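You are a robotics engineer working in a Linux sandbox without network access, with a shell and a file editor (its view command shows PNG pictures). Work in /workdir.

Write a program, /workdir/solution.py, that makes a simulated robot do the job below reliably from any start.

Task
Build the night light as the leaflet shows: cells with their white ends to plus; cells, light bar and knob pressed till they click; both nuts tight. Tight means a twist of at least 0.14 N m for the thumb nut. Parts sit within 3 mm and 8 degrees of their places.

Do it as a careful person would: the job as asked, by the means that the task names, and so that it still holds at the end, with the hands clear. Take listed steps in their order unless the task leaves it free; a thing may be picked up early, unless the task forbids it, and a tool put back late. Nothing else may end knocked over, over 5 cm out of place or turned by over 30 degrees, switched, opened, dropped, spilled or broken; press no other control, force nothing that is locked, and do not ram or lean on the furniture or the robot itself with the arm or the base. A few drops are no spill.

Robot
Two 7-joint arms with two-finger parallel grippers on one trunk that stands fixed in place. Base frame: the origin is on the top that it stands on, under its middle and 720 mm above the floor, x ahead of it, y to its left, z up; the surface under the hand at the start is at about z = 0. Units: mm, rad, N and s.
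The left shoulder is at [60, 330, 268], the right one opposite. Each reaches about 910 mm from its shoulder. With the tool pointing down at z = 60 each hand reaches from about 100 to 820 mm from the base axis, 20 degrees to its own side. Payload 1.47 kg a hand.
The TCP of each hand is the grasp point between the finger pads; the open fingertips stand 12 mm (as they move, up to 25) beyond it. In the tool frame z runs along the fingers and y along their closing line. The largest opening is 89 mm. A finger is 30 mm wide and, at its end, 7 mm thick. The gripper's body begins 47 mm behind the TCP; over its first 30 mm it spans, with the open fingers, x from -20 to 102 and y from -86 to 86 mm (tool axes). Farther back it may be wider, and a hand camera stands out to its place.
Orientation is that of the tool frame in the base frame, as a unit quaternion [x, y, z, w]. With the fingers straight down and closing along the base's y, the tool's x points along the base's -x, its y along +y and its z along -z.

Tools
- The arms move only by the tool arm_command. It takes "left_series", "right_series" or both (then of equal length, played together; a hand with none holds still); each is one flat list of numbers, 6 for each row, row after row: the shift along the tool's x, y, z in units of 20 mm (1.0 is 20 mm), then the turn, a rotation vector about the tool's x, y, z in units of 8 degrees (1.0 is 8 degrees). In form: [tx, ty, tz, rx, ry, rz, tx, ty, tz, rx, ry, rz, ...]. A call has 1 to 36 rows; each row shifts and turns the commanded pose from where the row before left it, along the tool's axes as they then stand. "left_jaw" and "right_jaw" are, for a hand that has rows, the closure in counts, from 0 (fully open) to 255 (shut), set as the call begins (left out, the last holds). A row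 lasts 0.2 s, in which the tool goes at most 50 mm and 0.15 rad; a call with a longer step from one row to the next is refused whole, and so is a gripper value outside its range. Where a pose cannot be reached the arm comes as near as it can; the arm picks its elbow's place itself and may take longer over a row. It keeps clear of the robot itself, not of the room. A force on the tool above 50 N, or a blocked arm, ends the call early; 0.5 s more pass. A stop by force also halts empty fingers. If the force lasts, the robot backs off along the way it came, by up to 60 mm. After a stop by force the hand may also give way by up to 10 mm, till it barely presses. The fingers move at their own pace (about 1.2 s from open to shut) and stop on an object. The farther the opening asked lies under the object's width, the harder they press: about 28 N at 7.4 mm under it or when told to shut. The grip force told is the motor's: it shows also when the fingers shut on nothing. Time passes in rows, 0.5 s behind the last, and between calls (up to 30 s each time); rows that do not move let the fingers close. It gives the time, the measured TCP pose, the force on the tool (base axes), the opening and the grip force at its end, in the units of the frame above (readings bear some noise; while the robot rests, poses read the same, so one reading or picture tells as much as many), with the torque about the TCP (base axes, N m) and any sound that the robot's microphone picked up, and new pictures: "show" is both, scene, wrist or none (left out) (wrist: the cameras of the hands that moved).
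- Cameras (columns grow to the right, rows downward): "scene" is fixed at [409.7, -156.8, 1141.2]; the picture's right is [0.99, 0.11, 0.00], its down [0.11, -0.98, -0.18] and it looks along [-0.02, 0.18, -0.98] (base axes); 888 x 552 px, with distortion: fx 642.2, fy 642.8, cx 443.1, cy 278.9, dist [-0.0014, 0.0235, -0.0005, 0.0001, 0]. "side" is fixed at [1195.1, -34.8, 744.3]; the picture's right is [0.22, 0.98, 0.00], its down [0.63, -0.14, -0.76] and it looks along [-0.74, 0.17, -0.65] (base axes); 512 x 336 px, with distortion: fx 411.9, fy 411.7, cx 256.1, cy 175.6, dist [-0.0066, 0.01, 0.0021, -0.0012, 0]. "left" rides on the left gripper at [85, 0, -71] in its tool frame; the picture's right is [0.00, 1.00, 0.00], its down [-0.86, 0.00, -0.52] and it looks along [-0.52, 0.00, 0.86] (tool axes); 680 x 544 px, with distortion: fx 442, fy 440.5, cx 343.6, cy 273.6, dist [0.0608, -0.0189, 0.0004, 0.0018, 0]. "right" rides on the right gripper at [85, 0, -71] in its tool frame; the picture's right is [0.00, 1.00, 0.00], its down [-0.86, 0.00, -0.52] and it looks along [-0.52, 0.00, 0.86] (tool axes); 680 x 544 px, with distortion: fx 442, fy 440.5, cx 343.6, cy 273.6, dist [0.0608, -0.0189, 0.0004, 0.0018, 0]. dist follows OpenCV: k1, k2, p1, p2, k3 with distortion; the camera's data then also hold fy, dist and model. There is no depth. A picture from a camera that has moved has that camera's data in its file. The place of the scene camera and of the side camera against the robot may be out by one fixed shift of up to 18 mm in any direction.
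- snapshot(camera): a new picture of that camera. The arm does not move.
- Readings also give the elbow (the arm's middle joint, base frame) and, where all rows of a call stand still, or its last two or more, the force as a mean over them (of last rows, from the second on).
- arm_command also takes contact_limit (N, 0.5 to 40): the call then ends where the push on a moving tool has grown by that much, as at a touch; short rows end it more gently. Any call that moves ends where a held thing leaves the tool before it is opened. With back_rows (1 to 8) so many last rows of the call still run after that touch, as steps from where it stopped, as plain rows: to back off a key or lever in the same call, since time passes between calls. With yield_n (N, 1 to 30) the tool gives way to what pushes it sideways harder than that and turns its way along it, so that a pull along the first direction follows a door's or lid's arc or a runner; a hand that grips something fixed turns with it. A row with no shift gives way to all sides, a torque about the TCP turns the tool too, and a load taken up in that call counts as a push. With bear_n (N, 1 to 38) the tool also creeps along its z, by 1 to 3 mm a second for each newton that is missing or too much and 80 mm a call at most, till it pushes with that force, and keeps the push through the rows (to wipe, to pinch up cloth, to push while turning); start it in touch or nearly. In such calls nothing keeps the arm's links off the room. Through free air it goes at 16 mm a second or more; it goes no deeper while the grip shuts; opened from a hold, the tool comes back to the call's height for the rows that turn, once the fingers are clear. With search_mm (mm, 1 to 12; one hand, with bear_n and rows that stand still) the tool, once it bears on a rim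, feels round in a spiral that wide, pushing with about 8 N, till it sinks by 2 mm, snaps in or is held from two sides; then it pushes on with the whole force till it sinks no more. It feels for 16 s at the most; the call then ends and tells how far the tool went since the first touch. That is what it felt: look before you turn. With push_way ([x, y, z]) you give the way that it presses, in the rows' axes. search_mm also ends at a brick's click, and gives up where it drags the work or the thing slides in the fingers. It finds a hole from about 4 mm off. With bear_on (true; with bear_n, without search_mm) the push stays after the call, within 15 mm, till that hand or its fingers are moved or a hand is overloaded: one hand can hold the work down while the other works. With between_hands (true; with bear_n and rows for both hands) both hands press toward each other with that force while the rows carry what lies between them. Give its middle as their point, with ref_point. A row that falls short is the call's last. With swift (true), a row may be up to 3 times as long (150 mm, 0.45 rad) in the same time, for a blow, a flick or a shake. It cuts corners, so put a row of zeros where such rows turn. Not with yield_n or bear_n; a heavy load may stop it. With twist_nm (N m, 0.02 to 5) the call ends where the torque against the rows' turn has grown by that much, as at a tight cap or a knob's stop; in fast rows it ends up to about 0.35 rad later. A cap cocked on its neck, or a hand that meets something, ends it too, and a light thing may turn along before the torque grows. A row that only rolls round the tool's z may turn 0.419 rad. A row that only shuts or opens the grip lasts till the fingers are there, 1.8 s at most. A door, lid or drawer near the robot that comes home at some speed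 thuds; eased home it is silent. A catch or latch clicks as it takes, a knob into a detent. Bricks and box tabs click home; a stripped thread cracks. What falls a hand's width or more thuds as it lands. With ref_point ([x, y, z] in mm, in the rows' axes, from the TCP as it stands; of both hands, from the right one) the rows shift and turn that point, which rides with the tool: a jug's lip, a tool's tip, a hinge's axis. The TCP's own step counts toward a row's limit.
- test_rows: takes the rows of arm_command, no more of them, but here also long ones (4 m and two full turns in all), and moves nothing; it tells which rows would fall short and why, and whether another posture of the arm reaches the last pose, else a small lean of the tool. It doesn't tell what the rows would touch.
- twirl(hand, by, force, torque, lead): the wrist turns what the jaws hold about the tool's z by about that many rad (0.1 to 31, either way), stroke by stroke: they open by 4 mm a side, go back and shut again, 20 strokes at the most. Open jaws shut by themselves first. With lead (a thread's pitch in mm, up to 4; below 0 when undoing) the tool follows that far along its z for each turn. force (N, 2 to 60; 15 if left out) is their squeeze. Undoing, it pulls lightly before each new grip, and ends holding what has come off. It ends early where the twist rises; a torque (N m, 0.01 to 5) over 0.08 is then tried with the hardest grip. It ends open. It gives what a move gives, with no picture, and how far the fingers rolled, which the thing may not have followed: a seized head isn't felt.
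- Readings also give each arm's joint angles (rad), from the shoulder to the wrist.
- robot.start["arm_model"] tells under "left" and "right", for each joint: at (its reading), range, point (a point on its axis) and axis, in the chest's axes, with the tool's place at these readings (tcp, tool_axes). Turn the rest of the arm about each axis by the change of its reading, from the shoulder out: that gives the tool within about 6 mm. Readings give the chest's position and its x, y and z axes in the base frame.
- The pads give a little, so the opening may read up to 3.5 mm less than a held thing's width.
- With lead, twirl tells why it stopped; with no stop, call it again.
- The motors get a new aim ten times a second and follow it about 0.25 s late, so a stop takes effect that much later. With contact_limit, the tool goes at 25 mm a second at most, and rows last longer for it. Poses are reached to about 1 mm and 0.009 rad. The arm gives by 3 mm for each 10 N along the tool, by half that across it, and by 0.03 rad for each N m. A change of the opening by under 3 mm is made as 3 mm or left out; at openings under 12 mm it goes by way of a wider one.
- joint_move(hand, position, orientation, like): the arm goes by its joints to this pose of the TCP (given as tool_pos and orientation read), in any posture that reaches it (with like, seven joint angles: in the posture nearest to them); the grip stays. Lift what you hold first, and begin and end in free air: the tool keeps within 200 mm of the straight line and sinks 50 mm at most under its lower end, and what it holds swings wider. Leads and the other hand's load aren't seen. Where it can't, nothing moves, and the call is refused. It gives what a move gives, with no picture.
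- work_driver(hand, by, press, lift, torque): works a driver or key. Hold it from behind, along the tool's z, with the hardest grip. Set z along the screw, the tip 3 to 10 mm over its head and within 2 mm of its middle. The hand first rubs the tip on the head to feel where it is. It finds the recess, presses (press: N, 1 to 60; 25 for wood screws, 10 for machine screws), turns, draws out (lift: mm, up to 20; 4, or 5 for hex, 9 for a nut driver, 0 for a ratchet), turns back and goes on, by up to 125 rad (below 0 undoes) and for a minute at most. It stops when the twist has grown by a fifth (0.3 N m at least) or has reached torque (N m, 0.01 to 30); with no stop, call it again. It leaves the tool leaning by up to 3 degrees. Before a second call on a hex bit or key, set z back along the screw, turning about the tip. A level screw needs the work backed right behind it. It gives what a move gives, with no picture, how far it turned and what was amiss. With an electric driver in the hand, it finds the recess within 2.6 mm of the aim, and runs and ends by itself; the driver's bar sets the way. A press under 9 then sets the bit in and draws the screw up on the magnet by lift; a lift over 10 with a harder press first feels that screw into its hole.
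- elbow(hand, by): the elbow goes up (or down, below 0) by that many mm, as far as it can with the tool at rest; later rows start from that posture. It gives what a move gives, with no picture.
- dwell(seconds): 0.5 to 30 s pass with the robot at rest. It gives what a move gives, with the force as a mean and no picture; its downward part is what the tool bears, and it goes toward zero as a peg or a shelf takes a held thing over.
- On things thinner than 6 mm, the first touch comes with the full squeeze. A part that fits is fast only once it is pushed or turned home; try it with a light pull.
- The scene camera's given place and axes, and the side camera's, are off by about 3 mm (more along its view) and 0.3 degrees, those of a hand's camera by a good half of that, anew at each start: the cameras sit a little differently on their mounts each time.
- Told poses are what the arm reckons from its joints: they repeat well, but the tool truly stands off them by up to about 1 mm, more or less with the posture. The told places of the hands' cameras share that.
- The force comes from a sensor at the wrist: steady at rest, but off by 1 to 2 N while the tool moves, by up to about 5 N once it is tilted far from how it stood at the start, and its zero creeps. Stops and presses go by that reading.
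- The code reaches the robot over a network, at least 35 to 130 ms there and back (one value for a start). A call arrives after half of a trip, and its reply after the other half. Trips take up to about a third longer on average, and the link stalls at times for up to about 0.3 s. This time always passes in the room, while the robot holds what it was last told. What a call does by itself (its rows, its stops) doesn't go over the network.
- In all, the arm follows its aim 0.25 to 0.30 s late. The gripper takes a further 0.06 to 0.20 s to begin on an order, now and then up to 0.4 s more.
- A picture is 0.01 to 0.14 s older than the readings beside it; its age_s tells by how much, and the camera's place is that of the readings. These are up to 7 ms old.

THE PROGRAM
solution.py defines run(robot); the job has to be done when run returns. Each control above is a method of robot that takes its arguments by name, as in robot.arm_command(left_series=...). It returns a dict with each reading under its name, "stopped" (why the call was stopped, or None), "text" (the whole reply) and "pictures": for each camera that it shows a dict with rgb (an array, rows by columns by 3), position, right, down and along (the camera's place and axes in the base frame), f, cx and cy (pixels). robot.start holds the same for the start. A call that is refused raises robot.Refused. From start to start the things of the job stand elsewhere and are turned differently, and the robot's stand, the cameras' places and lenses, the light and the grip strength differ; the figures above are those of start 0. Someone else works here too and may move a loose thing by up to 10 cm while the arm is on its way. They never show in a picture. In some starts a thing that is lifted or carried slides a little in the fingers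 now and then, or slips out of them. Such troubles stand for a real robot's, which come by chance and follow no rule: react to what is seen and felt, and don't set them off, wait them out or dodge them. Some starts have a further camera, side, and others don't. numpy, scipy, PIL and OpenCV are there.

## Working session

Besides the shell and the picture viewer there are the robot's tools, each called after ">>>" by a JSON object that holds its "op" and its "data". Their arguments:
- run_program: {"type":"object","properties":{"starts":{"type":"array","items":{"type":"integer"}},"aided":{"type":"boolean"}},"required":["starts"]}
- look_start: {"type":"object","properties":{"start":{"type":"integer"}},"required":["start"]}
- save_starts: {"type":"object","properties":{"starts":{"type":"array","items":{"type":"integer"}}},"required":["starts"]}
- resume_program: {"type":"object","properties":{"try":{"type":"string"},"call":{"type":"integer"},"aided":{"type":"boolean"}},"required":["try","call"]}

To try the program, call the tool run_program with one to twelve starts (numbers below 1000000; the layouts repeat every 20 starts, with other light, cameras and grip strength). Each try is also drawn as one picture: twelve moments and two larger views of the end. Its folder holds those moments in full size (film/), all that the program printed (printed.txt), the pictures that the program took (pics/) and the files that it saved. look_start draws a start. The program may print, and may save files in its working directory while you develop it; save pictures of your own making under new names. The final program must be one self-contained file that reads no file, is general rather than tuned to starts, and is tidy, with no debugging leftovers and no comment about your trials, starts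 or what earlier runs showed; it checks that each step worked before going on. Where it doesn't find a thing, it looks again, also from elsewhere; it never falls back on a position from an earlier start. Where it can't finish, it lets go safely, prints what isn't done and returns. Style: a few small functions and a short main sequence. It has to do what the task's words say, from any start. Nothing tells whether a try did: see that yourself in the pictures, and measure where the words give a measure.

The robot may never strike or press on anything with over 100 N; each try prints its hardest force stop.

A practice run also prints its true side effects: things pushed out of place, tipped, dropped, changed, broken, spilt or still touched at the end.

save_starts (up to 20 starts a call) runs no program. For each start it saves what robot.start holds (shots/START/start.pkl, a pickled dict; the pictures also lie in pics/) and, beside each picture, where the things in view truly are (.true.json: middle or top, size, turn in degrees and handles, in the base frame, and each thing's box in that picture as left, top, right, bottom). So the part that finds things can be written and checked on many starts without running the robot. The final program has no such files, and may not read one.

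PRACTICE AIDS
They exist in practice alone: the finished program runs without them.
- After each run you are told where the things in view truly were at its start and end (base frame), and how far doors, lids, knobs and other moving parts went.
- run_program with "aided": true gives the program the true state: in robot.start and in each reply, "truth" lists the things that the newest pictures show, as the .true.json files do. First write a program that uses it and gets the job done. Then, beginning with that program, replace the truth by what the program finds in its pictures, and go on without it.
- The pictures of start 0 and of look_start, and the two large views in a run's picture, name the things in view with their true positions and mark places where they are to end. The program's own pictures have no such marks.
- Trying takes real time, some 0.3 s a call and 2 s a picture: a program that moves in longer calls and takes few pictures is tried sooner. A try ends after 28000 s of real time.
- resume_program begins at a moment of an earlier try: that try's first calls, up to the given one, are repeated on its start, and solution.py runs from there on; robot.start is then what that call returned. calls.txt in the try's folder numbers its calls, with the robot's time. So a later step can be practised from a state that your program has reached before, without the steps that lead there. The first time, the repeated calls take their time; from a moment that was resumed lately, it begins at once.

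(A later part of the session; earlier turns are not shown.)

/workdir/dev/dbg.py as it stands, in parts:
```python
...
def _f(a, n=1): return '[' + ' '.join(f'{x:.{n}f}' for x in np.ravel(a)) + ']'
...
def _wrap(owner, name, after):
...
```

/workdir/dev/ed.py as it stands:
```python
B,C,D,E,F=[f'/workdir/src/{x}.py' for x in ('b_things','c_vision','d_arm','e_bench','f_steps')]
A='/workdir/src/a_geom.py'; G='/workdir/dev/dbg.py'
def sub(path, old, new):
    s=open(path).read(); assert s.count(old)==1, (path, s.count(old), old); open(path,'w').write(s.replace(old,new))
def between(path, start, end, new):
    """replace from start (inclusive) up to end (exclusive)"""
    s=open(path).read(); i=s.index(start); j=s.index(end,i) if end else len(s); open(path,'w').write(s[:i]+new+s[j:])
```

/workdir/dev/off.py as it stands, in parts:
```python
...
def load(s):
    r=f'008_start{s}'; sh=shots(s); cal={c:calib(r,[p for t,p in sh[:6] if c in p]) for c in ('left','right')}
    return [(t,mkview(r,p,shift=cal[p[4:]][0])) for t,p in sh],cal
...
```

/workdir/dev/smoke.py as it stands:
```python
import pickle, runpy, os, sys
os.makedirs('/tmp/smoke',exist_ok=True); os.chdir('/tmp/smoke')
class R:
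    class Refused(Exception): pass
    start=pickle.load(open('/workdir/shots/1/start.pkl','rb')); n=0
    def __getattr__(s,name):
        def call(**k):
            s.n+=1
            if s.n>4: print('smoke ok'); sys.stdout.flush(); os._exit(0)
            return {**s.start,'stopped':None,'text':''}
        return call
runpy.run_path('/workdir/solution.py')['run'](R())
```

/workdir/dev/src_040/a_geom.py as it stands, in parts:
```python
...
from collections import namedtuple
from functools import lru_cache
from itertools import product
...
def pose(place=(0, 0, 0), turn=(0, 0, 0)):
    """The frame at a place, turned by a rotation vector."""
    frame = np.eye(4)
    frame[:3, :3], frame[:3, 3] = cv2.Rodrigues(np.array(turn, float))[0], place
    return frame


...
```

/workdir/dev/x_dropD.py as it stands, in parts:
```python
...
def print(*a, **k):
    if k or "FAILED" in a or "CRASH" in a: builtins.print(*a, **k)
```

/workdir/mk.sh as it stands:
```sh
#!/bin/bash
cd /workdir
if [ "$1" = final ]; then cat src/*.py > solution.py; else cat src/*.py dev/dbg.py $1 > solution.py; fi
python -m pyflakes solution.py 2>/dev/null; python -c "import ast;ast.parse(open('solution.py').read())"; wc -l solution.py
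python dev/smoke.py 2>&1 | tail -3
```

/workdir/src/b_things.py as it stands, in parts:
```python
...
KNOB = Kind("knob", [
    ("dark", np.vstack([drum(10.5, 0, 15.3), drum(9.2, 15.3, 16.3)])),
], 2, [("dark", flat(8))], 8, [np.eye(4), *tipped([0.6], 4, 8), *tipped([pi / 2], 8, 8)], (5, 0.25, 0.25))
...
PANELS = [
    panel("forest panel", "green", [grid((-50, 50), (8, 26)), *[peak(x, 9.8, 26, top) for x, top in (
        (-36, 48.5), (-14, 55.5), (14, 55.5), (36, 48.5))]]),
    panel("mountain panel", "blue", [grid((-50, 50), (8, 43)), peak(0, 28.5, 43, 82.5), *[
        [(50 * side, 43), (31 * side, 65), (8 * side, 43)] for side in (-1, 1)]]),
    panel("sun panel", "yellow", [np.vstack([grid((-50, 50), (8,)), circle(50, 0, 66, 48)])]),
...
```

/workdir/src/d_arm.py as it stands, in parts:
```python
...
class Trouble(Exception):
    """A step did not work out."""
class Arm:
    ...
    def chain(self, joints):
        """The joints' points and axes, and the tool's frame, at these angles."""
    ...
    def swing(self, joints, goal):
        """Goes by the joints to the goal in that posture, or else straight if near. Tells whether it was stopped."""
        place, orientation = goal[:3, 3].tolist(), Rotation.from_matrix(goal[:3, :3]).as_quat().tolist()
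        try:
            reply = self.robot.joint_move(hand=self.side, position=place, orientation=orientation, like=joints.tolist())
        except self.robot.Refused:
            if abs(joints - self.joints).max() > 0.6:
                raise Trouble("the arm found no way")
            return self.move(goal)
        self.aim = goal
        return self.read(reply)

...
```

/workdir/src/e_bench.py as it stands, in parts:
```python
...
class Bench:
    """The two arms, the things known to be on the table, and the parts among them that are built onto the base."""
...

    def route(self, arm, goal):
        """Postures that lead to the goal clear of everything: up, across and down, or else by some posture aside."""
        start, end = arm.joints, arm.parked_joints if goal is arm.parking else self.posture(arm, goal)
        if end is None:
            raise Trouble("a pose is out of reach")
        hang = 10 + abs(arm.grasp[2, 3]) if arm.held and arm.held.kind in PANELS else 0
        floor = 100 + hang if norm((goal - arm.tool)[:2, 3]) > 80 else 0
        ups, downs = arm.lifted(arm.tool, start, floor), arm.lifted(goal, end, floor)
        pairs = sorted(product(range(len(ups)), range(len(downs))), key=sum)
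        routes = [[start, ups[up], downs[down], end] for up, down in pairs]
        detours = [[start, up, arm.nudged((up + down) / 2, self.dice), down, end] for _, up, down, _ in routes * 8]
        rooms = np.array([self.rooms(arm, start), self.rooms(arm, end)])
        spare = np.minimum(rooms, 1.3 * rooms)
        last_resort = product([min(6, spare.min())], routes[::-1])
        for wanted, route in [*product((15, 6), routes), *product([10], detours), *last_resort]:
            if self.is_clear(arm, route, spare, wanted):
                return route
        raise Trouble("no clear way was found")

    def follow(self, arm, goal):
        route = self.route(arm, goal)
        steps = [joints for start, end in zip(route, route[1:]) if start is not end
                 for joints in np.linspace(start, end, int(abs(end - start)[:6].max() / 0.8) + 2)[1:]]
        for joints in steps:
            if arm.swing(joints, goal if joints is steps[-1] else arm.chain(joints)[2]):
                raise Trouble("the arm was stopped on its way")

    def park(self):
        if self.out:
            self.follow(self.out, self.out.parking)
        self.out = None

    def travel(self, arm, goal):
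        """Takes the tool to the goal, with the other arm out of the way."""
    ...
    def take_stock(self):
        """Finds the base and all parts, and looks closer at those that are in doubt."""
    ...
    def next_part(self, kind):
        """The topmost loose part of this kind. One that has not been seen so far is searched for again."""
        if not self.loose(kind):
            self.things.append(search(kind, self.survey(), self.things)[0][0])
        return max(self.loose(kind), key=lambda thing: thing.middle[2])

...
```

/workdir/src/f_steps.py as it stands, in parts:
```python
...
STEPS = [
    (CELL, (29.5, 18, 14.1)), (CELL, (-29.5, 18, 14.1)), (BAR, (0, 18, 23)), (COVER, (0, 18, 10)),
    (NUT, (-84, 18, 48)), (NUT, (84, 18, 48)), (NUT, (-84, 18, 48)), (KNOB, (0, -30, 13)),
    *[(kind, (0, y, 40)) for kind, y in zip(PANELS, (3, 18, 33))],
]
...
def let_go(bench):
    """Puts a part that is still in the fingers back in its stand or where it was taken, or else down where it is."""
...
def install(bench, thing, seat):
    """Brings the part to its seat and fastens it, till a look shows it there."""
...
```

>>> {"op": "run_program", "data": {"starts": [253,254,255,256,257,258,259,260,261,262,263,264], "aided": false}}

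```text
start 253: the program ran to its end; ended at 1388 s after 807 calls; force stops 0; side effects: none; picture: runs/048_start253/film.png
truly, at the start (base frame, mm): slotted cover middle [343.0, 81.0, 29.0], turned 45.0 degrees; forest panel middle [626.0, 88.0, 38.0], turned 45.0 degrees; mountain panel middle [566.0, 148.0, 52.0], turned 45.0 degrees; sun panel middle [505.0, 210.0, 68.0], turned 45.0 degrees; battery cell middle [161.0, -218.0, 7.0], turned 79.0 degrees; battery cell middle [317.0, -152.0, 17.0], turned 2.0 degrees; light bar middle [506.0, -129.0, 12.0], turned 85.0 degrees; thumb nut middle [209.0, -131.0, 29.0], turned 45.0 degrees; thumb nut middle [255.0, -85.0, 29.0], turned 45.0 degrees; dimmer knob middle [313.0, -288.0, 18.0], turned -42.0 degrees; night light leaflet middle [218.0, 236.0, 133.0], turned 51.0 degrees; night light kit board middle [417.0, 7.0, 14.0], turned 45.0 degrees; night light base middle [438.0, -14.0, 39.0], turned 45.0 degrees
truly, at the end (base frame, mm): slotted cover middle [425.0, 1.0, 39.0], turned 44.0 degrees; forest panel middle [436.0, -10.0, 77.0], turned 44.0 degrees; mountain panel middle [425.0, 1.0, 91.0], turned 44.0 degrees; sun panel middle [415.0, 12.0, 108.0], turned 44.0 degrees; battery cell middle [404.0, -20.0, 31.0], turned 44.0 degrees; battery cell middle [446.0, 21.0, 31.0], turned 44.0 degrees; light bar middle [425.0, 1.0, 40.0], turned -136.0 degrees; thumb nut middle [486.0, 59.0, 65.0], turned 31.0 degrees; thumb nut middle [365.0, -58.0, 65.0], turned 6.0 degrees; dimmer knob middle [459.0, -34.0, 31.0], turned -14.0 degrees; night light leaflet middle [218.0, 236.0, 133.0], turned 51.0 degrees
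thumb nut tightened with 0.25 N m
thumb nut tightened with 0.26 N m
thumb nut tightened with 0.28 N m

start 254: the program ran to its end; ended at 1753 s after 973 calls; force stops 0; side effects: none; picture: runs/048_start254/film.png
truly, at the start (base frame, mm): slotted cover middle [331.0, 57.0, 29.0], turned 63.0 degrees; forest panel middle [626.0, 88.0, 38.0], turned 45.0 degrees; mountain panel middle [566.0, 148.0, 52.0], turned 45.0 degrees; sun panel middle [505.0, 210.0, 68.0], turned 45.0 degrees; battery cell middle [183.0, -212.0, 12.0], turned 25.0 degrees; battery cell middle [148.0, -199.0, 7.0], turned -4.0 degrees; light bar middle [396.0, -183.0, 17.0], turned -63.0 degrees; thumb nut middle [209.0, -131.0, 29.0], turned 45.0 degrees; thumb nut middle [255.0, -85.0, 29.0], turned 45.0 degrees; dimmer knob middle [101.0, -63.0, 11.0], turned -136.0 degrees; night light leaflet middle [294.0, 316.0, 133.0], turned 51.0 degrees; night light kit board middle [417.0, 7.0, 14.0], turned 45.0 degrees; night light base middle [438.0, -14.0, 39.0], turned 45.0 degrees
truly, at the end (base frame, mm): slotted cover middle [422.0, 2.0, 39.0], turned 45.0 degrees; forest panel middle [433.0, -8.0, 77.0], turned 45.0 degrees; mountain panel middle [422.0, 2.0, 91.0], turned 45.0 degrees; sun panel middle [412.0, 13.0, 108.0], turned 45.0 degrees; battery cell middle [443.0, 23.0, 31.0], turned 45.0 degrees; battery cell middle [401.0, -19.0, 31.0], turned 45.0 degrees; light bar middle [423.0, 2.0, 40.0], turned 45.0 degrees; thumb nut middle [363.0, -57.0, 65.0], turned 24.0 degrees; thumb nut middle [482.0, 62.0, 65.0], turned 45.0 degrees; dimmer knob middle [456.0, -32.0, 31.0], turned 109.0 degrees; night light leaflet middle [294.0, 316.0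, 133.0], turned 51.0 degrees
thumb nut tightened with 0.27 N m
thumb nut tightened with 0.20 N m
thumb nut tightened with 0.29 N m
the arm found no way
no clear way was found
no clear way was found

start 255: the program ran to its end; ended at 1510 s after 896 calls; force stops 0; side effects: none; picture: runs/048_start255/film.png
truly, at the start (base frame, mm): slotted cover middle [356.0, 98.0, 29.0], turned 75.0 degrees; forest panel middle [626.0, 88.0, 38.0], turned 45.0 degrees; mountain panel middle [566.0, 148.0, 52.0], turned 45.0 degrees; sun panel middle [505.0, 210.0, 68.0], turned 45.0 degrees; battery cell middle [200.0, -216.0, 14.0], turned -149.0 degrees; battery cell middle [441.0, -225.0, 12.0], turned -25.0 degrees; light bar middle [282.0, -294.0, 7.0], turned -44.0 degrees; thumb nut middle [209.0, -131.0, 29.0], turned 45.0 degrees; thumb nut middle [255.0, -85.0, 29.0], turned 45.0 degrees; dimmer knob middle [209.0, 38.0, 13.0], turned -39.0 degrees; night light base middle [438.0, -14.0, 39.0], turned 45.0 degrees; night light kit board middle [417.0, 7.0, 14.0], turned 45.0 degrees; night light leaflet middle [218.0, 235.0, 133.0], turned 46.0 degrees
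truly, at the end (base frame, mm): slotted cover middle [425.0, -1.0, 39.0], turned 44.0 degrees; forest panel middle [435.0, -12.0, 77.0], turned 44.0 degrees; mountain panel middle [425.0, -1.0, 91.0], turned 44.0 degrees; sun panel middle [414.0, 9.0, 108.0], turned 44.0 degrees; battery cell middle [403.0, -22.0, 31.0], turned 45.0 degrees; battery cell middle [446.0, 19.0, 31.0], turned 44.0 degrees; light bar middle [425.0, -1.0, 40.0], turned -136.0 degrees; thumb nut middle [485.0, 57.0, 65.0], turned 49.0 degrees; thumb nut middle [364.0, -59.0, 65.0], turned -1.0 degrees; dimmer knob middle [458.0, -36.0, 31.0], turned -152.0 degrees; night light leaflet middle [218.0, 235.0, 133.0], turned 46.0 degrees
thumb nut tightened with 0.24 N m
thumb nut tightened with 0.27 N m
thumb nut tightened with 0.25 N m

start 256: the program ran to its end; ended at 1402 s after 841 calls; force stops 0; side effects: none; picture: runs/048_start256/film.png
truly, at the start (base frame, mm): slotted cover middle [325.0, 99.0, 29.0], turned -126.0 degrees; forest panel middle [661.0, 124.0, 38.0], turned 45.0 degrees; mountain panel middle [601.0, 184.0, 52.0], turned 45.0 degrees; sun panel middle [540.0, 245.0, 68.0], turned 45.0 degrees; battery cell middle [193.0, -170.0, 7.0], turned -106.0 degrees; battery cell middle [610.0, 95.0, 17.0], turned -48.0 degrees; light bar middle [342.0, -199.0, 20.0], turned -112.0 degrees; thumb nut middle [244.0, -95.0, 29.0], turned 45.0 degrees; thumb nut middle [290.0, -49.0, 29.0], turned 45.0 degrees; dimmer knob middle [276.0, -122.0, 18.0], turned 124.0 degrees; night light leaflet middle [279.0, 298.0, 133.0], turned 46.0 degrees; night light kit board middle [453.0, 42.0, 14.0], turned 45.0 degrees; night light base middle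 [474.0, 21.0, 39.0], turned 45.0 degrees
truly, at the end (base frame, mm): slotted cover middle [459.0, 38.0, 39.0], turned -136.0 degrees; forest panel middle [470.0, 27.0, 77.0], turned 44.0 degrees; mountain panel middle [460.0, 38.0, 91.0], turned 44.0 degrees; sun panel middle [449.0, 49.0, 108.0], turned 44.0 degrees; battery cell middle [439.0, 17.0, 31.0], turned 45.0 degrees; battery cell middle [481.0, 58.0, 31.0], turned 44.0 degrees; light bar middle [460.0, 38.0, 40.0], turned 44.0 degrees; thumb nut middle [520.0, 96.0, 65.0], turned 40.0 degrees; thumb nut middle [400.0, -21.0, 65.0], turned 17.0 degrees; dimmer knob middle [493.0, 3.0, 31.0], turned -60.0 degrees; night light leaflet middle [279.0, 298.0, 133.0], turned 46.0 degrees
thumb nut tightened with 0.28 N m
thumb nut tightened with 0.21 N m
thumb nut tightened with 0.23 N m

start 257: the program ran to its end; ended at 1346 s after 813 calls; force stops 0; side effects: none; picture: runs/048_start257/film.png
truly, at the start (base frame, mm): slotted cover middle [337.0, 61.0, 29.0], turned -148.0 degrees; forest panel middle [626.0, 88.0, 38.0], turned 45.0 degrees; mountain panel middle [566.0, 148.0, 52.0], turned 45.0 degrees; sun panel middle [505.0, 210.0, 68.0], turned 45.0 degrees; battery cell middle [215.0, -311.0, 7.0], turned -3.0 degrees; battery cell middle [462.0, -157.0, 17.0], turned 135.0 degrees; light bar middle [417.0, -225.0, 12.0], turned 80.0 degrees; thumb nut middle [209.0, -131.0, 29.0], turned 45.0 degrees; thumb nut middle [255.0, -85.0, 29.0], turned 45.0 degrees; dimmer knob middle [277.0, -152.0, 18.0], turned 64.0 degrees; night light base middle [438.0, -14.0, 39.0], turned 45.0 degrees; night light kit board middle [417.0, 7.0, 14.0], turned 45.0 degrees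; night light leaflet middle [272.0, 295.0, 133.0], turned 42.0 degrees
truly, at the end (base frame, mm): slotted cover middle [424.0, 1.0, 39.0], turned -136.0 degrees; forest panel middle [435.0, -9.0, 77.0], turned 44.0 degrees; mountain panel middle [424.0, 2.0, 91.0], turned 44.0 degrees; sun panel middle [414.0, 12.0, 108.0], turned 44.0 degrees; battery cell middle [403.0, -20.0, 31.0], turned 44.0 degrees; battery cell middle [445.0, 21.0, 31.0], turned 44.0 degrees; light bar middle [425.0, 1.0, 40.0], turned 44.0 degrees; thumb nut middle [364.0, -57.0, 65.0], turned 24.0 degrees; thumb nut middle [485.0, 59.0, 65.0], turned 12.0 degrees; dimmer knob middle [458.0, -34.0, 31.0], turned -26.0 degrees; night light leaflet middle [272.0, 295.0, 133.0], turned 42.0 degrees
thumb nut tightened with 0.24 N m
thumb nut tightened with 0.25 N m
thumb nut tightened with 0.21 N m

start 258: the program ran to its end; ended at 1419 s after 776 calls; force stops 0; side effects: none; picture: runs/048_start258/film.png
truly, at the start (base frame, mm): slotted cover middle [385.0, 100.0, 29.0], turned 90.0 degrees; forest panel middle [580.0, 305.0, 38.0], turned 90.0 degrees; mountain panel middle [495.0, 305.0, 52.0], turned 90.0 degrees; sun panel middle [409.0, 305.0, 68.0], turned 90.0 degrees; battery cell middle [508.0, -222.0, 12.0], turned -92.0 degrees; battery cell middle [568.0, -135.0, 17.0], turned -137.0 degrees; light bar middle [669.0, 111.0, 12.0], turned 113.0 degrees; thumb nut middle [440.0, -145.0, 29.0], turned 90.0 degrees; thumb nut middle [440.0, -80.0, 29.0], turned 90.0 degrees; dimmer knob middle [663.0, -4.0, 8.0], turned 106.0 degrees; night light kit board middle [490.0, 100.0, 14.0], turned 90.0 degrees; night light base middle [520.0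, 100.0, 39.0], turned 90.0 degrees; night light leaflet middle [166.0, 7.0, 133.0], turned 92.0 degrees
truly, at the end (base frame, mm): slotted cover middle [499.0, 99.0, 39.0], turned 90.0 degrees; forest panel middle [514.0, 99.0, 77.0], turned 90.0 degrees; mountain panel middle [499.0, 99.0, 91.0], turned 90.0 degrees; sun panel middle [484.0, 99.0, 108.0], turned 90.0 degrees; battery cell middle [500.0, 69.0, 31.0], turned 89.0 degrees; battery cell middle [500.0, 128.0, 31.0], turned 90.0 degrees; light bar middle [500.0, 99.0, 40.0], turned 90.0 degrees; thumb nut middle [499.0, 15.0, 65.0], turned 60.0 degrees; thumb nut middle [501.0, 183.0, 65.0], turned 77.0 degrees; dimmer knob middle [548.0, 99.0, 31.0], turned 119.0 degrees
thumb nut tightened with 0.25 N m
thumb nut tightened with 0.24 N m
thumb nut tightened with 0.25 N m

start 259: the program ran to its end; ended at 1901 s after 1097 calls; force stops 0; side effects: none; picture: runs/048_start259/film.png
truly, at the start (base frame, mm): slotted cover middle [382.0, 75.0, 29.0], turned 67.0 degrees; forest panel middle [580.0, 305.0, 38.0], turned 90.0 degrees; mountain panel middle [495.0, 305.0, 52.0], turned 90.0 degrees; sun panel middle [408.0, 305.0, 68.0], turned 90.0 degrees; battery cell middle [536.0, -238.0, 7.0], turned -1.0 degrees; battery cell middle [356.0, -122.0, 17.0], turned 80.0 degrees; light bar middle [584.0, -152.0, 20.0], turned -25.0 degrees; thumb nut middle [440.0, -145.0, 29.0], turned 90.0 degrees; thumb nut middle [440.0, -80.0, 29.0], turned 90.0 degrees; dimmer knob middle [640.0, -56.0, 18.0], turned -38.0 degrees; night light leaflet middle [190.0, 43.0, 133.0], turned 86.0 degrees; night light kit board middle [490.0, 100.0, 14.0], turned 90.0 degrees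; night light base middle [520.0, 100.0, 39.0], turned 90.0 degrees
truly, at the end (base frame, mm): slotted cover middle [499.0, 102.0, 39.0], turned 89.0 degrees; forest panel middle [514.0, 101.0, 77.0], turned 89.0 degrees; mountain panel middle [500.0, 102.0, 91.0], turned 89.0 degrees; sun panel middle [485.0, 102.0, 108.0], turned 89.0 degrees; battery cell middle [500.0, 72.0, 31.0], turned 89.0 degrees; battery cell middle [500.0, 131.0, 31.0], turned 90.0 degrees; light bar middle [500.0, 102.0, 40.0], turned 89.0 degrees; thumb nut middle [499.0, 18.0, 65.0], turned 59.0 degrees; thumb nut middle [501.0, 186.0, 65.0], turned 66.0 degrees; dimmer knob middle [548.0, 101.0, 31.0], turned -37.0 degrees
thumb nut tightened with 0.28 N m
thumb nut tightened with 0.28 N m
thumb nut tightened with 0.24 N m
the knob slipped out of the fingers
the knob does not go in
the sun panel slipped out of the fingers

start 260: the program ran to its end; ended at 104 s after 40 calls; force stops 0; side effects: none; picture: runs/048_start260/film.png
truly, at the start (base frame, mm): slotted cover middle [314.0, 89.0, 29.0], turned 39.0 degrees; forest panel middle [627.0, 89.0, 38.0], turned 46.0 degrees; mountain panel middle [579.0, 161.0, 52.0], turned 45.0 degrees; sun panel middle [641.0, 285.0, 8.0], turned 71.0 degrees; battery cell middle [170.0, -201.0, 7.0], turned -79.0 degrees; battery cell middle [520.0, -134.0, 7.0], turned -138.0 degrees; light bar middle [291.0, -244.0, 18.0], turned -121.0 degrees; thumb nut middle [209.0, -131.0, 29.0], turned 45.0 degrees; thumb nut middle [255.0, -85.0, 29.0], turned 45.0 degrees; dimmer knob middle [154.0, -62.0, 18.0], turned 86.0 degrees; night light kit board middle [417.0, 7.0, 14.0], turned 45.0 degrees; night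 light base middle [438.0, -14.0, 39.0], turned 45.0 degrees
truly, at the end (base frame, mm): slotted cover middle [314.0, 89.0, 29.0], turned 39.0 degrees; forest panel middle [627.0, 89.0, 38.0], turned 46.0 degrees; mountain panel middle [579.0, 161.0, 52.0], turned 45.0 degrees; sun panel middle [641.0, 285.0, 8.0], turned 71.0 degrees; battery cell middle [170.0, -201.0, 7.0], turned -79.0 degrees; battery cell middle [520.0, -134.0, 7.0], turned -138.0 degrees; light bar middle [291.0, -244.0, 18.0], turned -121.0 degrees; thumb nut middle [209.0, -131.0, 29.0], turned 45.0 degrees; thumb nut middle [255.0, -85.0, 29.0], turned 45.0 degrees; dimmer knob middle [154.0, -62.0, 18.0], turned 86.0 degrees
the leaflet is not standing and may be lying on parts that do not show; not done: cell, cell, light bar, cover, thumb nut, thumb nut, knob, forest panel, mountain panel, sun panel

start 261: the program ran to its end; ended at 1424 s after 824 calls; force stops 0; side effects: none; picture: runs/048_start261/film.png
truly, at the start (base frame, mm): slotted cover middle [413.0, 87.0, 29.0], turned -100.0 degrees; forest panel middle [580.0, 305.0, 38.0], turned 90.0 degrees; mountain panel middle [495.0, 305.0, 52.0], turned 90.0 degrees; sun panel middle [408.0, 305.0, 68.0], turned 90.0 degrees; battery cell middle [477.0, -242.0, 7.0], turned 126.0 degrees; battery cell middle [529.0, -143.0, 17.0], turned 178.0 degrees; light bar middle [551.0, -51.0, 21.0], turned 162.0 degrees; thumb nut middle [440.0, -145.0, 29.0], turned 90.0 degrees; thumb nut middle [440.0, -80.0, 29.0], turned 90.0 degrees; dimmer knob middle [331.0, -103.0, 18.0], turned 8.0 degrees; night light leaflet middle [172.0, -12.0, 133.0], turned 94.0 degrees; night light kit board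 middle [490.0, 100.0, 14.0], turned 90.0 degrees; night light base middle [520.0, 100.0, 39.0], turned 90.0 degrees
truly, at the end (base frame, mm): slotted cover middle [500.0, 100.0, 39.0], turned -90.0 degrees; forest panel middle [514.0, 100.0, 77.0], turned 90.0 degrees; mountain panel middle [500.0, 100.0, 91.0], turned 90.0 degrees; sun panel middle [484.0, 101.0, 108.0], turned 90.0 degrees; battery cell middle [500.0, 71.0, 31.0], turned 90.0 degrees; battery cell middle [500.0, 130.0, 31.0], turned 90.0 degrees; light bar middle [500.0, 101.0, 40.0], turned -90.0 degrees; thumb nut middle [500.0, 17.0, 65.0], turned 60.0 degrees; thumb nut middle [500.0, 185.0, 65.0], turned 71.0 degrees; dimmer knob middle [548.0, 101.0, 31.0], turned 63.0 degrees
the light bar slipped out of the fingers
the light bar slipped out of the fingers
thumb nut tightened with 0.24 N m
thumb nut tightened with 0.22 N m
thumb nut tightened with 0.25 N m

start 262: the program ran to its end; ended at 1534 s after 870 calls; force stops 0; side effects: none; picture: runs/048_start262/film.png
truly, at the start (base frame, mm): slotted cover middle [359.0, 115.0, 29.0], turned -123.0 degrees; forest panel middle [626.0, 88.0, 38.0], turned 45.0 degrees; mountain panel middle [566.0, 148.0, 52.0], turned 45.0 degrees; sun panel middle [505.0, 210.0, 68.0], turned 45.0 degrees; battery cell middle [194.0, -252.0, 7.0], turned -152.0 degrees; battery cell middle [83.0, -167.0, 7.0], turned 137.0 degrees; light bar middle [329.0, -254.0, 20.0], turned -11.0 degrees; thumb nut middle [209.0, -131.0, 29.0], turned 45.0 degrees; thumb nut middle [255.0, -85.0, 29.0], turned 45.0 degrees; dimmer knob middle [425.0, -226.0, 12.0], turned -166.0 degrees; night light base middle [438.0, -14.0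, 39.0], turned 45.0 degrees; night light kit board middle [417.0, 7.0, 14.0], turned 45.0 degrees; night light leaflet middle [257.0, 278.0, 133.0], turned 44.0 degrees
truly, at the end (base frame, mm): slotted cover middle [428.0, 3.0, 39.0], turned -135.0 degrees; forest panel middle [438.0, -8.0, 77.0], turned 45.0 degrees; mountain panel middle [428.0, 3.0, 91.0], turned 45.0 degrees; sun panel middle [417.0, 14.0, 108.0], turned 45.0 degrees; battery cell middle [407.0, -19.0, 31.0], turned 46.0 degrees; battery cell middle [448.0, 23.0, 31.0], turned 45.0 degrees; light bar middle [428.0, 3.0, 40.0], turned 45.0 degrees; thumb nut middle [487.0, 62.0, 65.0], turned 41.0 degrees; thumb nut middle [369.0, -57.0, 65.0], turned -5.0 degrees; dimmer knob middle [462.0, -31.0, 31.0], turned 6.0 degrees; night light leaflet middle [257.0, 278.0, 133.0], turned 44.0 degrees
the cell slipped out of the fingers
thumb nut tightened with 0.26 N m
thumb nut tightened with 0.24 N m
thumb nut tightened with 0.26 N m

start 263: the program ran to its end; ended at 1495 s after 849 calls; force stops 0; side effects: none; picture: runs/048_start263/film.png
truly, at the start (base frame, mm): slotted cover middle [343.0, 81.0, 29.0], turned 45.0 degrees; forest panel middle [626.0, 88.0, 38.0], turned 45.0 degrees; mountain panel middle [566.0, 148.0, 52.0], turned 45.0 degrees; sun panel middle [505.0, 210.0, 68.0], turned 45.0 degrees; battery cell middle [177.0, -214.0, 7.0], turned 84.0 degrees; battery cell middle [161.0, -85.0, 17.0], turned -24.0 degrees; light bar middle [311.0, -249.0, 20.0], turned -137.0 degrees; thumb nut middle [209.0, -131.0, 29.0], turned 45.0 degrees; thumb nut middle [255.0, -85.0, 29.0], turned 45.0 degrees; dimmer knob middle [496.0, -132.0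, 18.0], turned -64.0 degrees; night light leaflet middle [255.0, 277.0, 133.0], turned 42.0 degrees; night light kit board middle [417.0, 7.0, 14.0], turned 45.0 degrees; night light base middle [438.0, -14.0, 39.0], turned 45.0 degrees
truly, at the end (base frame, mm): slotted cover middle [423.0, -4.0, 39.0], turned 44.0 degrees; forest panel middle [433.0, -14.0, 77.0], turned 43.0 degrees; mountain panel middle [423.0, -4.0, 91.0], turned 44.0 degrees; sun panel middle [412.0, 7.0, 108.0], turned 44.0 degrees; battery cell middle [401.0, -25.0, 31.0], turned 44.0 degrees; battery cell middle [444.0, 16.0, 31.0], turned 44.0 degrees; light bar middle [423.0, -4.0, 40.0], turned -136.0 degrees; thumb nut middle [362.0, -62.0, 65.0], turned 28.0 degrees; thumb nut middle [483.0, 55.0, 65.0], turned 24.0 degrees; dimmer knob middle [456.0, -38.0, 31.0], turned -80.0 degrees; night light leaflet middle [255.0, 277.0, 133.0], turned 42.0 degrees
the light bar slipped out of the fingers
the light bar slipped out of the fingers
thumb nut tightened with 0.25 N m
thumb nut tightened with 0.33 N m
thumb nut tightened with 0.25 N m

start 264: the program ran to its end; ended at 1427 s after 817 calls; force stops 0; side effects: none; picture: runs/048_start264/film.png
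truly, at the start (base frame, mm): slotted cover middle [347.0, 105.0, 29.0], turned -138.0 degrees; forest panel middle [626.0, 88.0, 38.0], turned 45.0 degrees; mountain panel middle [566.0, 148.0, 52.0], turned 45.0 degrees; sun panel middle [505.0, 210.0, 68.0], turned 45.0 degrees; battery cell middle [167.0, -295.0, 7.0], turned 137.0 degrees; battery cell middle [167.0, -179.0, 14.0], turned -131.0 degrees; light bar middle [373.0, -149.0, 18.0], turned -57.0 degrees; thumb nut middle [209.0, -131.0, 29.0], turned 45.0 degrees; thumb nut middle [255.0, -85.0, 29.0], turned 45.0 degrees; dimmer knob middle [246.0, 17.0, 18.0], turned 43.0 degrees; night light leaflet middle [271.0, 297.0, 133.0], turned 46.0 degrees; night light kit board middle [417.0, 7.0, 14.0], turned 45.0 degrees; night light base middle [438.0, -14.0, 39.0], turned 45.0 degrees
truly, at the end (base frame, mm): slotted cover middle [428.0, 2.0, 39.0], turned -136.0 degrees; forest panel middle [438.0, -9.0, 77.0], turned 44.0 degrees; mountain panel middle [428.0, 2.0, 91.0], turned 44.0 degrees; sun panel middle [418.0, 12.0, 108.0], turned 44.0 degrees; battery cell middle [407.0, -20.0, 31.0], turned 45.0 degrees; battery cell middle [449.0, 22.0, 31.0], turned 45.0 degrees; light bar middle [428.0, 2.0, 40.0], turned 45.0 degrees; thumb nut middle [368.0, -58.0, 65.0], turned 23.0 degrees; thumb nut middle [488.0, 61.0, 65.0], turned 25.0 degrees; dimmer knob middle [462.0, -33.0, 31.0], turned 55.0 degrees; night light leaflet middle [271.0, 297.0, 133.0], turned 46.0 degrees
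thumb nut tightened with 0.26 N m
thumb nut tightened with 0.28 N m
thumb nut tightened with 0.24 N m
```

View /workdir/runs/048_start254/film.png

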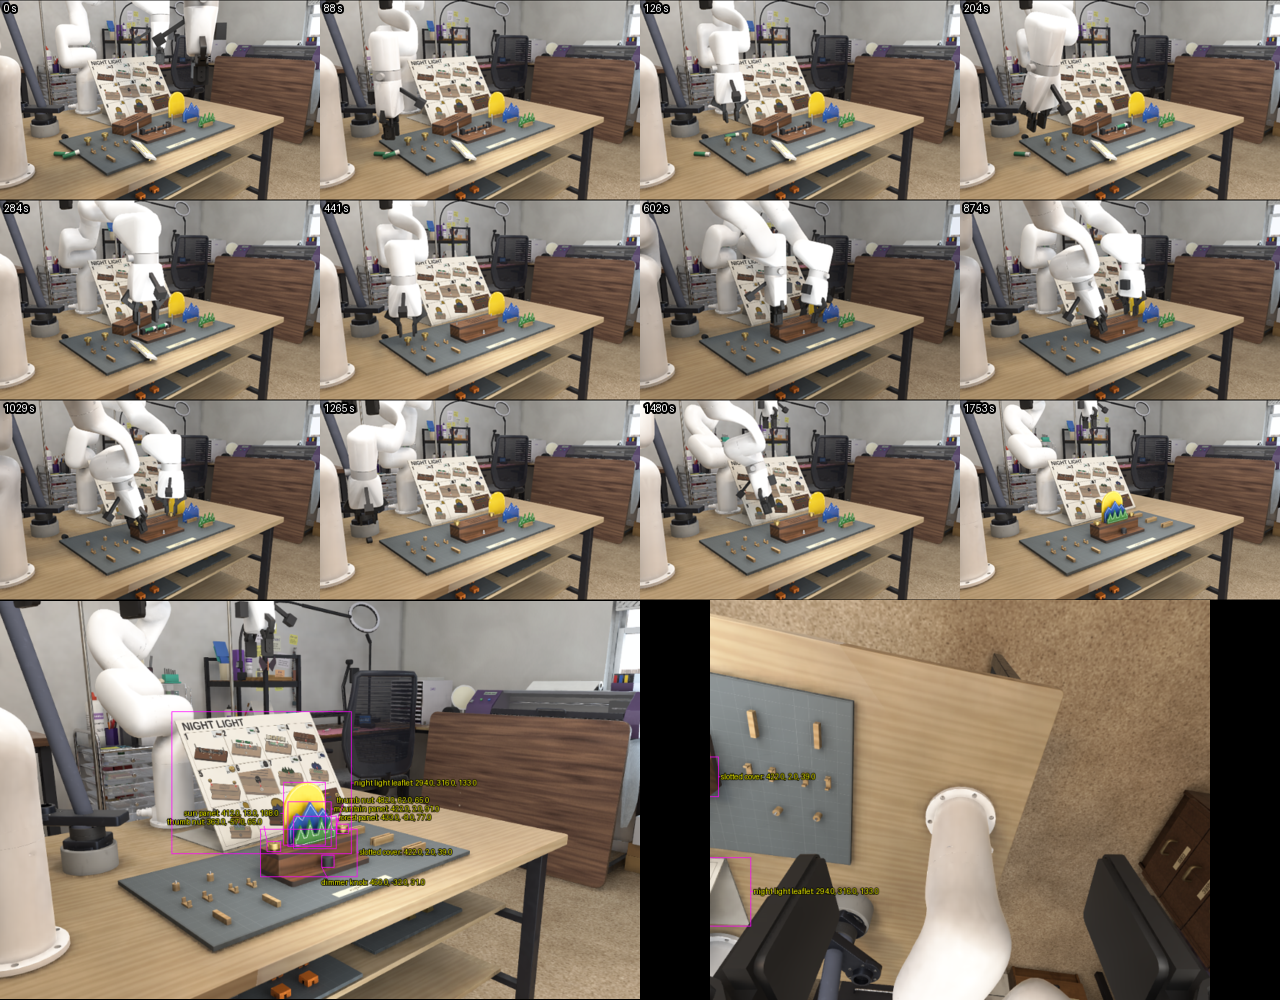

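```bash
cd /workdir; cmp solution.py dev/final_048.py && echo same; ls runs/048_start254/film | tail -5; ls runs/048_start254/pics | grep png | tr '\n' ' '; awk '{t=$2; if (t-p>12) print prev " -> " $0; p=t; prev=$0}' runs/048_start254/calls.txt | head -40
```

```text
same
07_874s.png
08_1029s.png
09_1265s.png
10_1480s.png
11_1753s.png
000_left.png 000_right.png 000_scene.png 000_side.png 008_right.png 010_right.png 017_left.png 019_left.png 022_left.png 024_left.png 028_left.png 031_left.png 036_left.png 058_left.png 060_left.png 064_left.png 075_left.png 078_left.png 086_left.png 089_left.png 1000_left.png 1012_left.png 1014_left.png 1031_left.png 1033_left.png 105_left.png 107_left.png 111_left.png 114_left.png 119_left.png 129_left.png 132_left.png 140_left.png 143_left.png 158_left.png 161_left.png 163_left.png 165_left.png 169_left.png 178_left.png 181_left.png 188_left.png 191_left.png 206_left.png 208_left.png 211_left.png 213_left.png 216_left.png 224_left.png 226_left.png 238_left.png 240_left.png 250_left.png 252_left.png 255_left.png 257_left.png 260_left.png 271_left.png 273_left.png 281_left.png 283_left.png 480_left.png 482_left.png 485_left.png 488_left.png 491_left.png 500_left.png 502_left.png 509_left.png 511_left.png 659_right.png 661_right.png 663_right.png 665_right.png 705_left.png 707_left.png 710_left.png 712_left.png 717_left.png 721_left.png 724_left.png 743_left.png 745_left.png 748_left.png 750_left.png 752_left.png 754_left.png 760_left.png 762_left.png 765_left.png 769_left.png 775_left.png 777_left.png 782_left.png 785_left.png 788_left.png 793_left.png 797_left.png 799_left.png 808_right.png 833_right.png 835_right.png 837_right.png 839_right.png 842_right.png 863_right.png 866_right.png 869_right.png 878_right.png 882_right.png 889_right.png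 891_right.png 910_right.png 912_right.png 917_right.png 923_left.png 927_left.png 939_left.png 941_left.png 954_left.png 956_left.png 958_left.png 960_left.png 963_left.png 973_left.png 975_left.png 991_left.png 993_left.png 995_left.png 997_left.png 15 30.6 s arm_command -> 16 62.9 s joint_move
699 1248.7 s arm_command -> 700 1265.5 s joint_move
721 1307.0 s arm_command -> 722 1324.2 s joint_move
```

```bash
cd /workdir; grep -l "REFUSED\|no clear way" runs/0[34]*_start*/log.txt | while read f; do echo "$f refused $(grep -c REFUSED $f) noway $(grep -c 'found no way $' $f) noclear $(grep -c 'no clear way' $f)"; done; ls runs/0[34]*_start*/log.txt | wc -l; python - <<'EOF'
import json,glob
import numpy as np
from scipy.spatial.transform import Rotation
for n in (705,707,710,712,717,721,724,743,745,748,750,752,754,760,762,765,769,775,777,782,785,788,793,797,799):
    j=json.load(open(f'/workdir/runs/048_start254/pics/{n}_left.json')); print(n,np.round(j['position']),np.round(j['along'],2))
EOF
sed -n 660,760p runs/048_start254/calls.txt | awk '{printf "%s:%s:%s ", $1,$2,substr($4,1,1)}'
```

```text
runs/034_start214/log.txt refused 1 noway 1 noclear 0
runs/037_start108/log.txt refused 1 noway 1 noclear 0
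runs/038_start114/log.txt refused 2 noway 2 noclear 0
runs/039_start125/log.txt refused 1 noway 1 noclear 0
runs/040_start242/log.txt refused 1 noway 1 noclear 0
runs/047_start414/log.txt refused 1 noway 1 noclear 0
103
705 [436. -16. 203.] [-0.45 -0.26 -0.86]
707 [ 406. -130.  202.] [-0.26  0.45 -0.86]
710 [224. -61. 118.] [-0.75 -0.   -0.66]
712 [ 102. -183.  118.] [-0.    0.74 -0.67]
717 [ 68. -82. 168.] [ 0.21  0.12 -0.97]
721 [ 162. -168.  117.] [-0.37  0.65 -0.66]
724 [ 82. -41. 172.] [ 0.08 -0.09 -0.99]
743 [318.  56. 259.] [ 0.45 -0.26 -0.86]
745 [ 367. -126.  258.] [ 0.26  0.45 -0.86]
748 [ 101. -184.  117.] [ 0.    0.75 -0.67]
750 [223. -63. 117.] [-0.75  0.   -0.66]
752 [ 121. -199.  118.] [-0.37  0.65 -0.66]
754 [ 121. -199.  118.] [-0.37  0.65 -0.66]
760 [ 434. -144.  258.] [ 0.    0.52 -0.86]
762 [301.  -9. 259.] [ 0.52 -0.   -0.85]
765 [ 165. -155.  117.] [-0.65  0.38 -0.66]
769 [177. 109. 217.] [-0.38 -0.65 -0.66]
775 [ 120. -200.  117.] [-0.37  0.65 -0.66]
777 [ 120. -200.  117.] [-0.37  0.65 -0.66]
782 [ 501. -126.  258.] [-0.26  0.45 -0.86]
785 [381. -42. 288.] [ 0.21  0.12 -0.97]
788 [ 120. -200.  118.] [-0.37  0.65 -0.67]
793 [200. -13. 277.] [-0.45 -0.26 -0.85]
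797 [ 210. -182.  164.] [-0.64  0.37 -0.67]
799 [ 165. -156.  118.] [-0.64  0.37 -0.67]
660:1172.9:j 661:1174.5:j 662:1176.6:j 663:1177.5:a 664:1179.0:j 665:1180.8:j 666:1182.6:j 667:1183.5:a 668:1190.2:a 669:1194.7:j 670:1195.5:a 671:1197.6:a 672:1200.2:a 673:1201.7:a 674:1203.8:a 675:1205.5:a 676:1206.7:j 677:1209.5:a 678:1210.6:j 679:1212.2:a 680:1213.2:a 681:1216.1:a 682:1217.2:a 683:1219.2:a 684:1220.2:j 685:1222.5:j 686:1224.2:a 687:1225.1:a 688:1228.7:j 689:1229.5:a 690:1232.4:j 691:1233.3:j 692:1234.2:a 693:1236.2:j 694:1237.0:a 695:1240.0:j 696:1240.9:a 697:1242.0:j 698:1242.9:a 699:1248.7:a 700:1265.5:j 701:1268.6:j 702:1271.2:a 703:1272.1:a 704:1274.8:j 705:1275.7:a 706:1280.6:j 707:1281.5:j 708:1282.4:a 709:1283.6:j 710:1285.2:j 711:1286.8:j 712:1287.6:a 713:1290.1:j 714:1291.5:j 715:1293.3:j 716:1295.2:j 717:1296.1:j 718:1297.0:a 719:1298.1:j 720:1298.9:a 721:1307.0:a 722:1324.2:j 723:1326.7:j 724:1329.2:a 725:1330.1:a 726:1333.1:j 727:1334.0:a 728:1338.2:j 729:1339.2:j 730:1340.0:a 731:1345.5:j 732:1348.0:j 733:1349.7:j 734:1350.7:j 735:1351.6:a 736:1354.0:j 737:1355.7:j 738:1356.8:j 739:1357.7:a 740:1359.0:j 741:1359.9:a 742:1367.0:a 743:1368.0:j 744:1369.5:j 745:1371.1:j 746:1373.8:j 747:1375.5:j 748:1377.3:j 749:1378.6:j 750:1379.5:a 751:1382.3:a 752:1383.4:a 753:1384.4:a 754:1385.5:a 755:1388.0:a 756:1389.5:a 757:1391.5:a 758:1393.2:a 759:1394.4:j 760:1396.9:j 
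```

```bash
cd /workdir; mkdir -p dev/src_048 && cp src/* dev/src_048/; PYTHONPATH=dev python - <<'EOF'
from ed import *
sub(D, '''            if abs(joints - self.joints).max() > 0.6:
                raise Trouble("the arm found no way")
''', '''            if abs(joints - self.joints).max() > 0.6:
                raise
''')
sub(E, 'def route(self, arm, goal):', 'def route(self, arm, goal, floor):')
sub(E, '''        hang = 10 + abs(arm.grasp[2, 3]) if arm.held and arm.held.kind in PANELS else 0
        floor = 100 + hang if norm((goal - arm.tool)[:2, 3]) > 80 else 0
''', '')
between(E, '    def follow(self, arm, goal):', '    def park(self):', '''    def follow(self, arm, goal):
        """Takes the tool to the goal by a clear route, and by a higher one where the arm refuses that."""
        hang = 10 + abs(arm.grasp[2, 3]) if arm.held and arm.held.kind in PANELS else 0
        for floor in (100 + hang if norm((goal - arm.tool)[:2, 3]) > 80 else 0, 200 + hang, 300):
            route = self.route(arm, goal, floor)
            steps = [joints for start, end in zip(route, route[1:]) if start is not end
                     for joints in np.linspace(start, end, int(abs(end - start)[:6].max() / 0.8) + 2)[1:]]
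            with suppress(arm.robot.Refused):
                if any(arm.swing(joints, goal if joints is steps[-1] else arm.chain(joints)[2]) for joints in steps):
                    raise Trouble("the arm was stopped on its way")
                return
        raise Trouble("the arm found no way")

''')
sub(A, 'from functools import', 'from contextlib import suppress\nfrom functools import')
EOF
cat > dev/x_knob.py <<'EOF'

_full = _run
def _run(robot):
    if 'truth' not in robot.start: return _full(robot)
    b = Bench(robot)
    b.take_stock()
    try: install(b, b.next_part(KNOB), pose(STEPS[7][1]))
    except Trouble as t: print('FAILED', t); let_go(b)
    b.park()
_wrap(Bench, 'route', lambda r, b, a, g, f: f > 190 and f"    route floor {f:.0f} " + ' '.join(_f(a.chain(q)[2][:3,3],0) + f"j7={q[6]:.1f}" for q in r))
EOF
./mk.sh dev/x_knob.py; awk 'length>120' src/*.py; diff <(cat dev/src_048/*) <(cat src/*)
```

```text
1860 solution.py
smoke ok
7a8
> from contextlib import suppress
800c801
<                 raise Trouble("the arm found no way")
---
>                 raise
929c930
<     def route(self, arm, goal):
---
>     def route(self, arm, goal, floor):
934,935d934
<         hang = 10 + abs(arm.grasp[2, 3]) if arm.held and arm.held.kind in PANELS else 0
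<         floor = 100 + hang if norm((goal - arm.tool)[:2, 3]) > 80 else 0
949,954c948,958
<         route = self.route(arm, goal)
<         steps = [joints for start, end in zip(route, route[1:]) if start is not end
<                  for joints in np.linspace(start, end, int(abs(end - start)[:6].max() / 0.8) + 2)[1:]]
<         for joints in steps:
<             if arm.swing(joints, goal if joints is steps[-1] else arm.chain(joints)[2]):
<                 raise Trouble("the arm was stopped on its way")
---
>         """Takes the tool to the goal by a clear route, and by a higher one where the arm refuses that."""
>         hang = 10 + abs(arm.grasp[2, 3]) if arm.held and arm.held.kind in PANELS else 0
>         for floor in (100 + hang if norm((goal - arm.tool)[:2, 3]) > 80 else 0, 200 + hang, 300):
>             route = self.route(arm, goal, floor)
>             steps = [joints for start, end in zip(route, route[1:]) if start is not end
>                      for joints in np.linspace(start, end, int(abs(end - start)[:6].max() / 0.8) + 2)[1:]]
>             with suppress(arm.robot.Refused):
>                 if any(arm.swing(joints, goal if joints is steps[-1] else arm.chain(joints)[2]) for joints in steps):
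>                     raise Trouble("the arm was stopped on its way")
>                 return
>         raise Trouble("the arm found no way")
```

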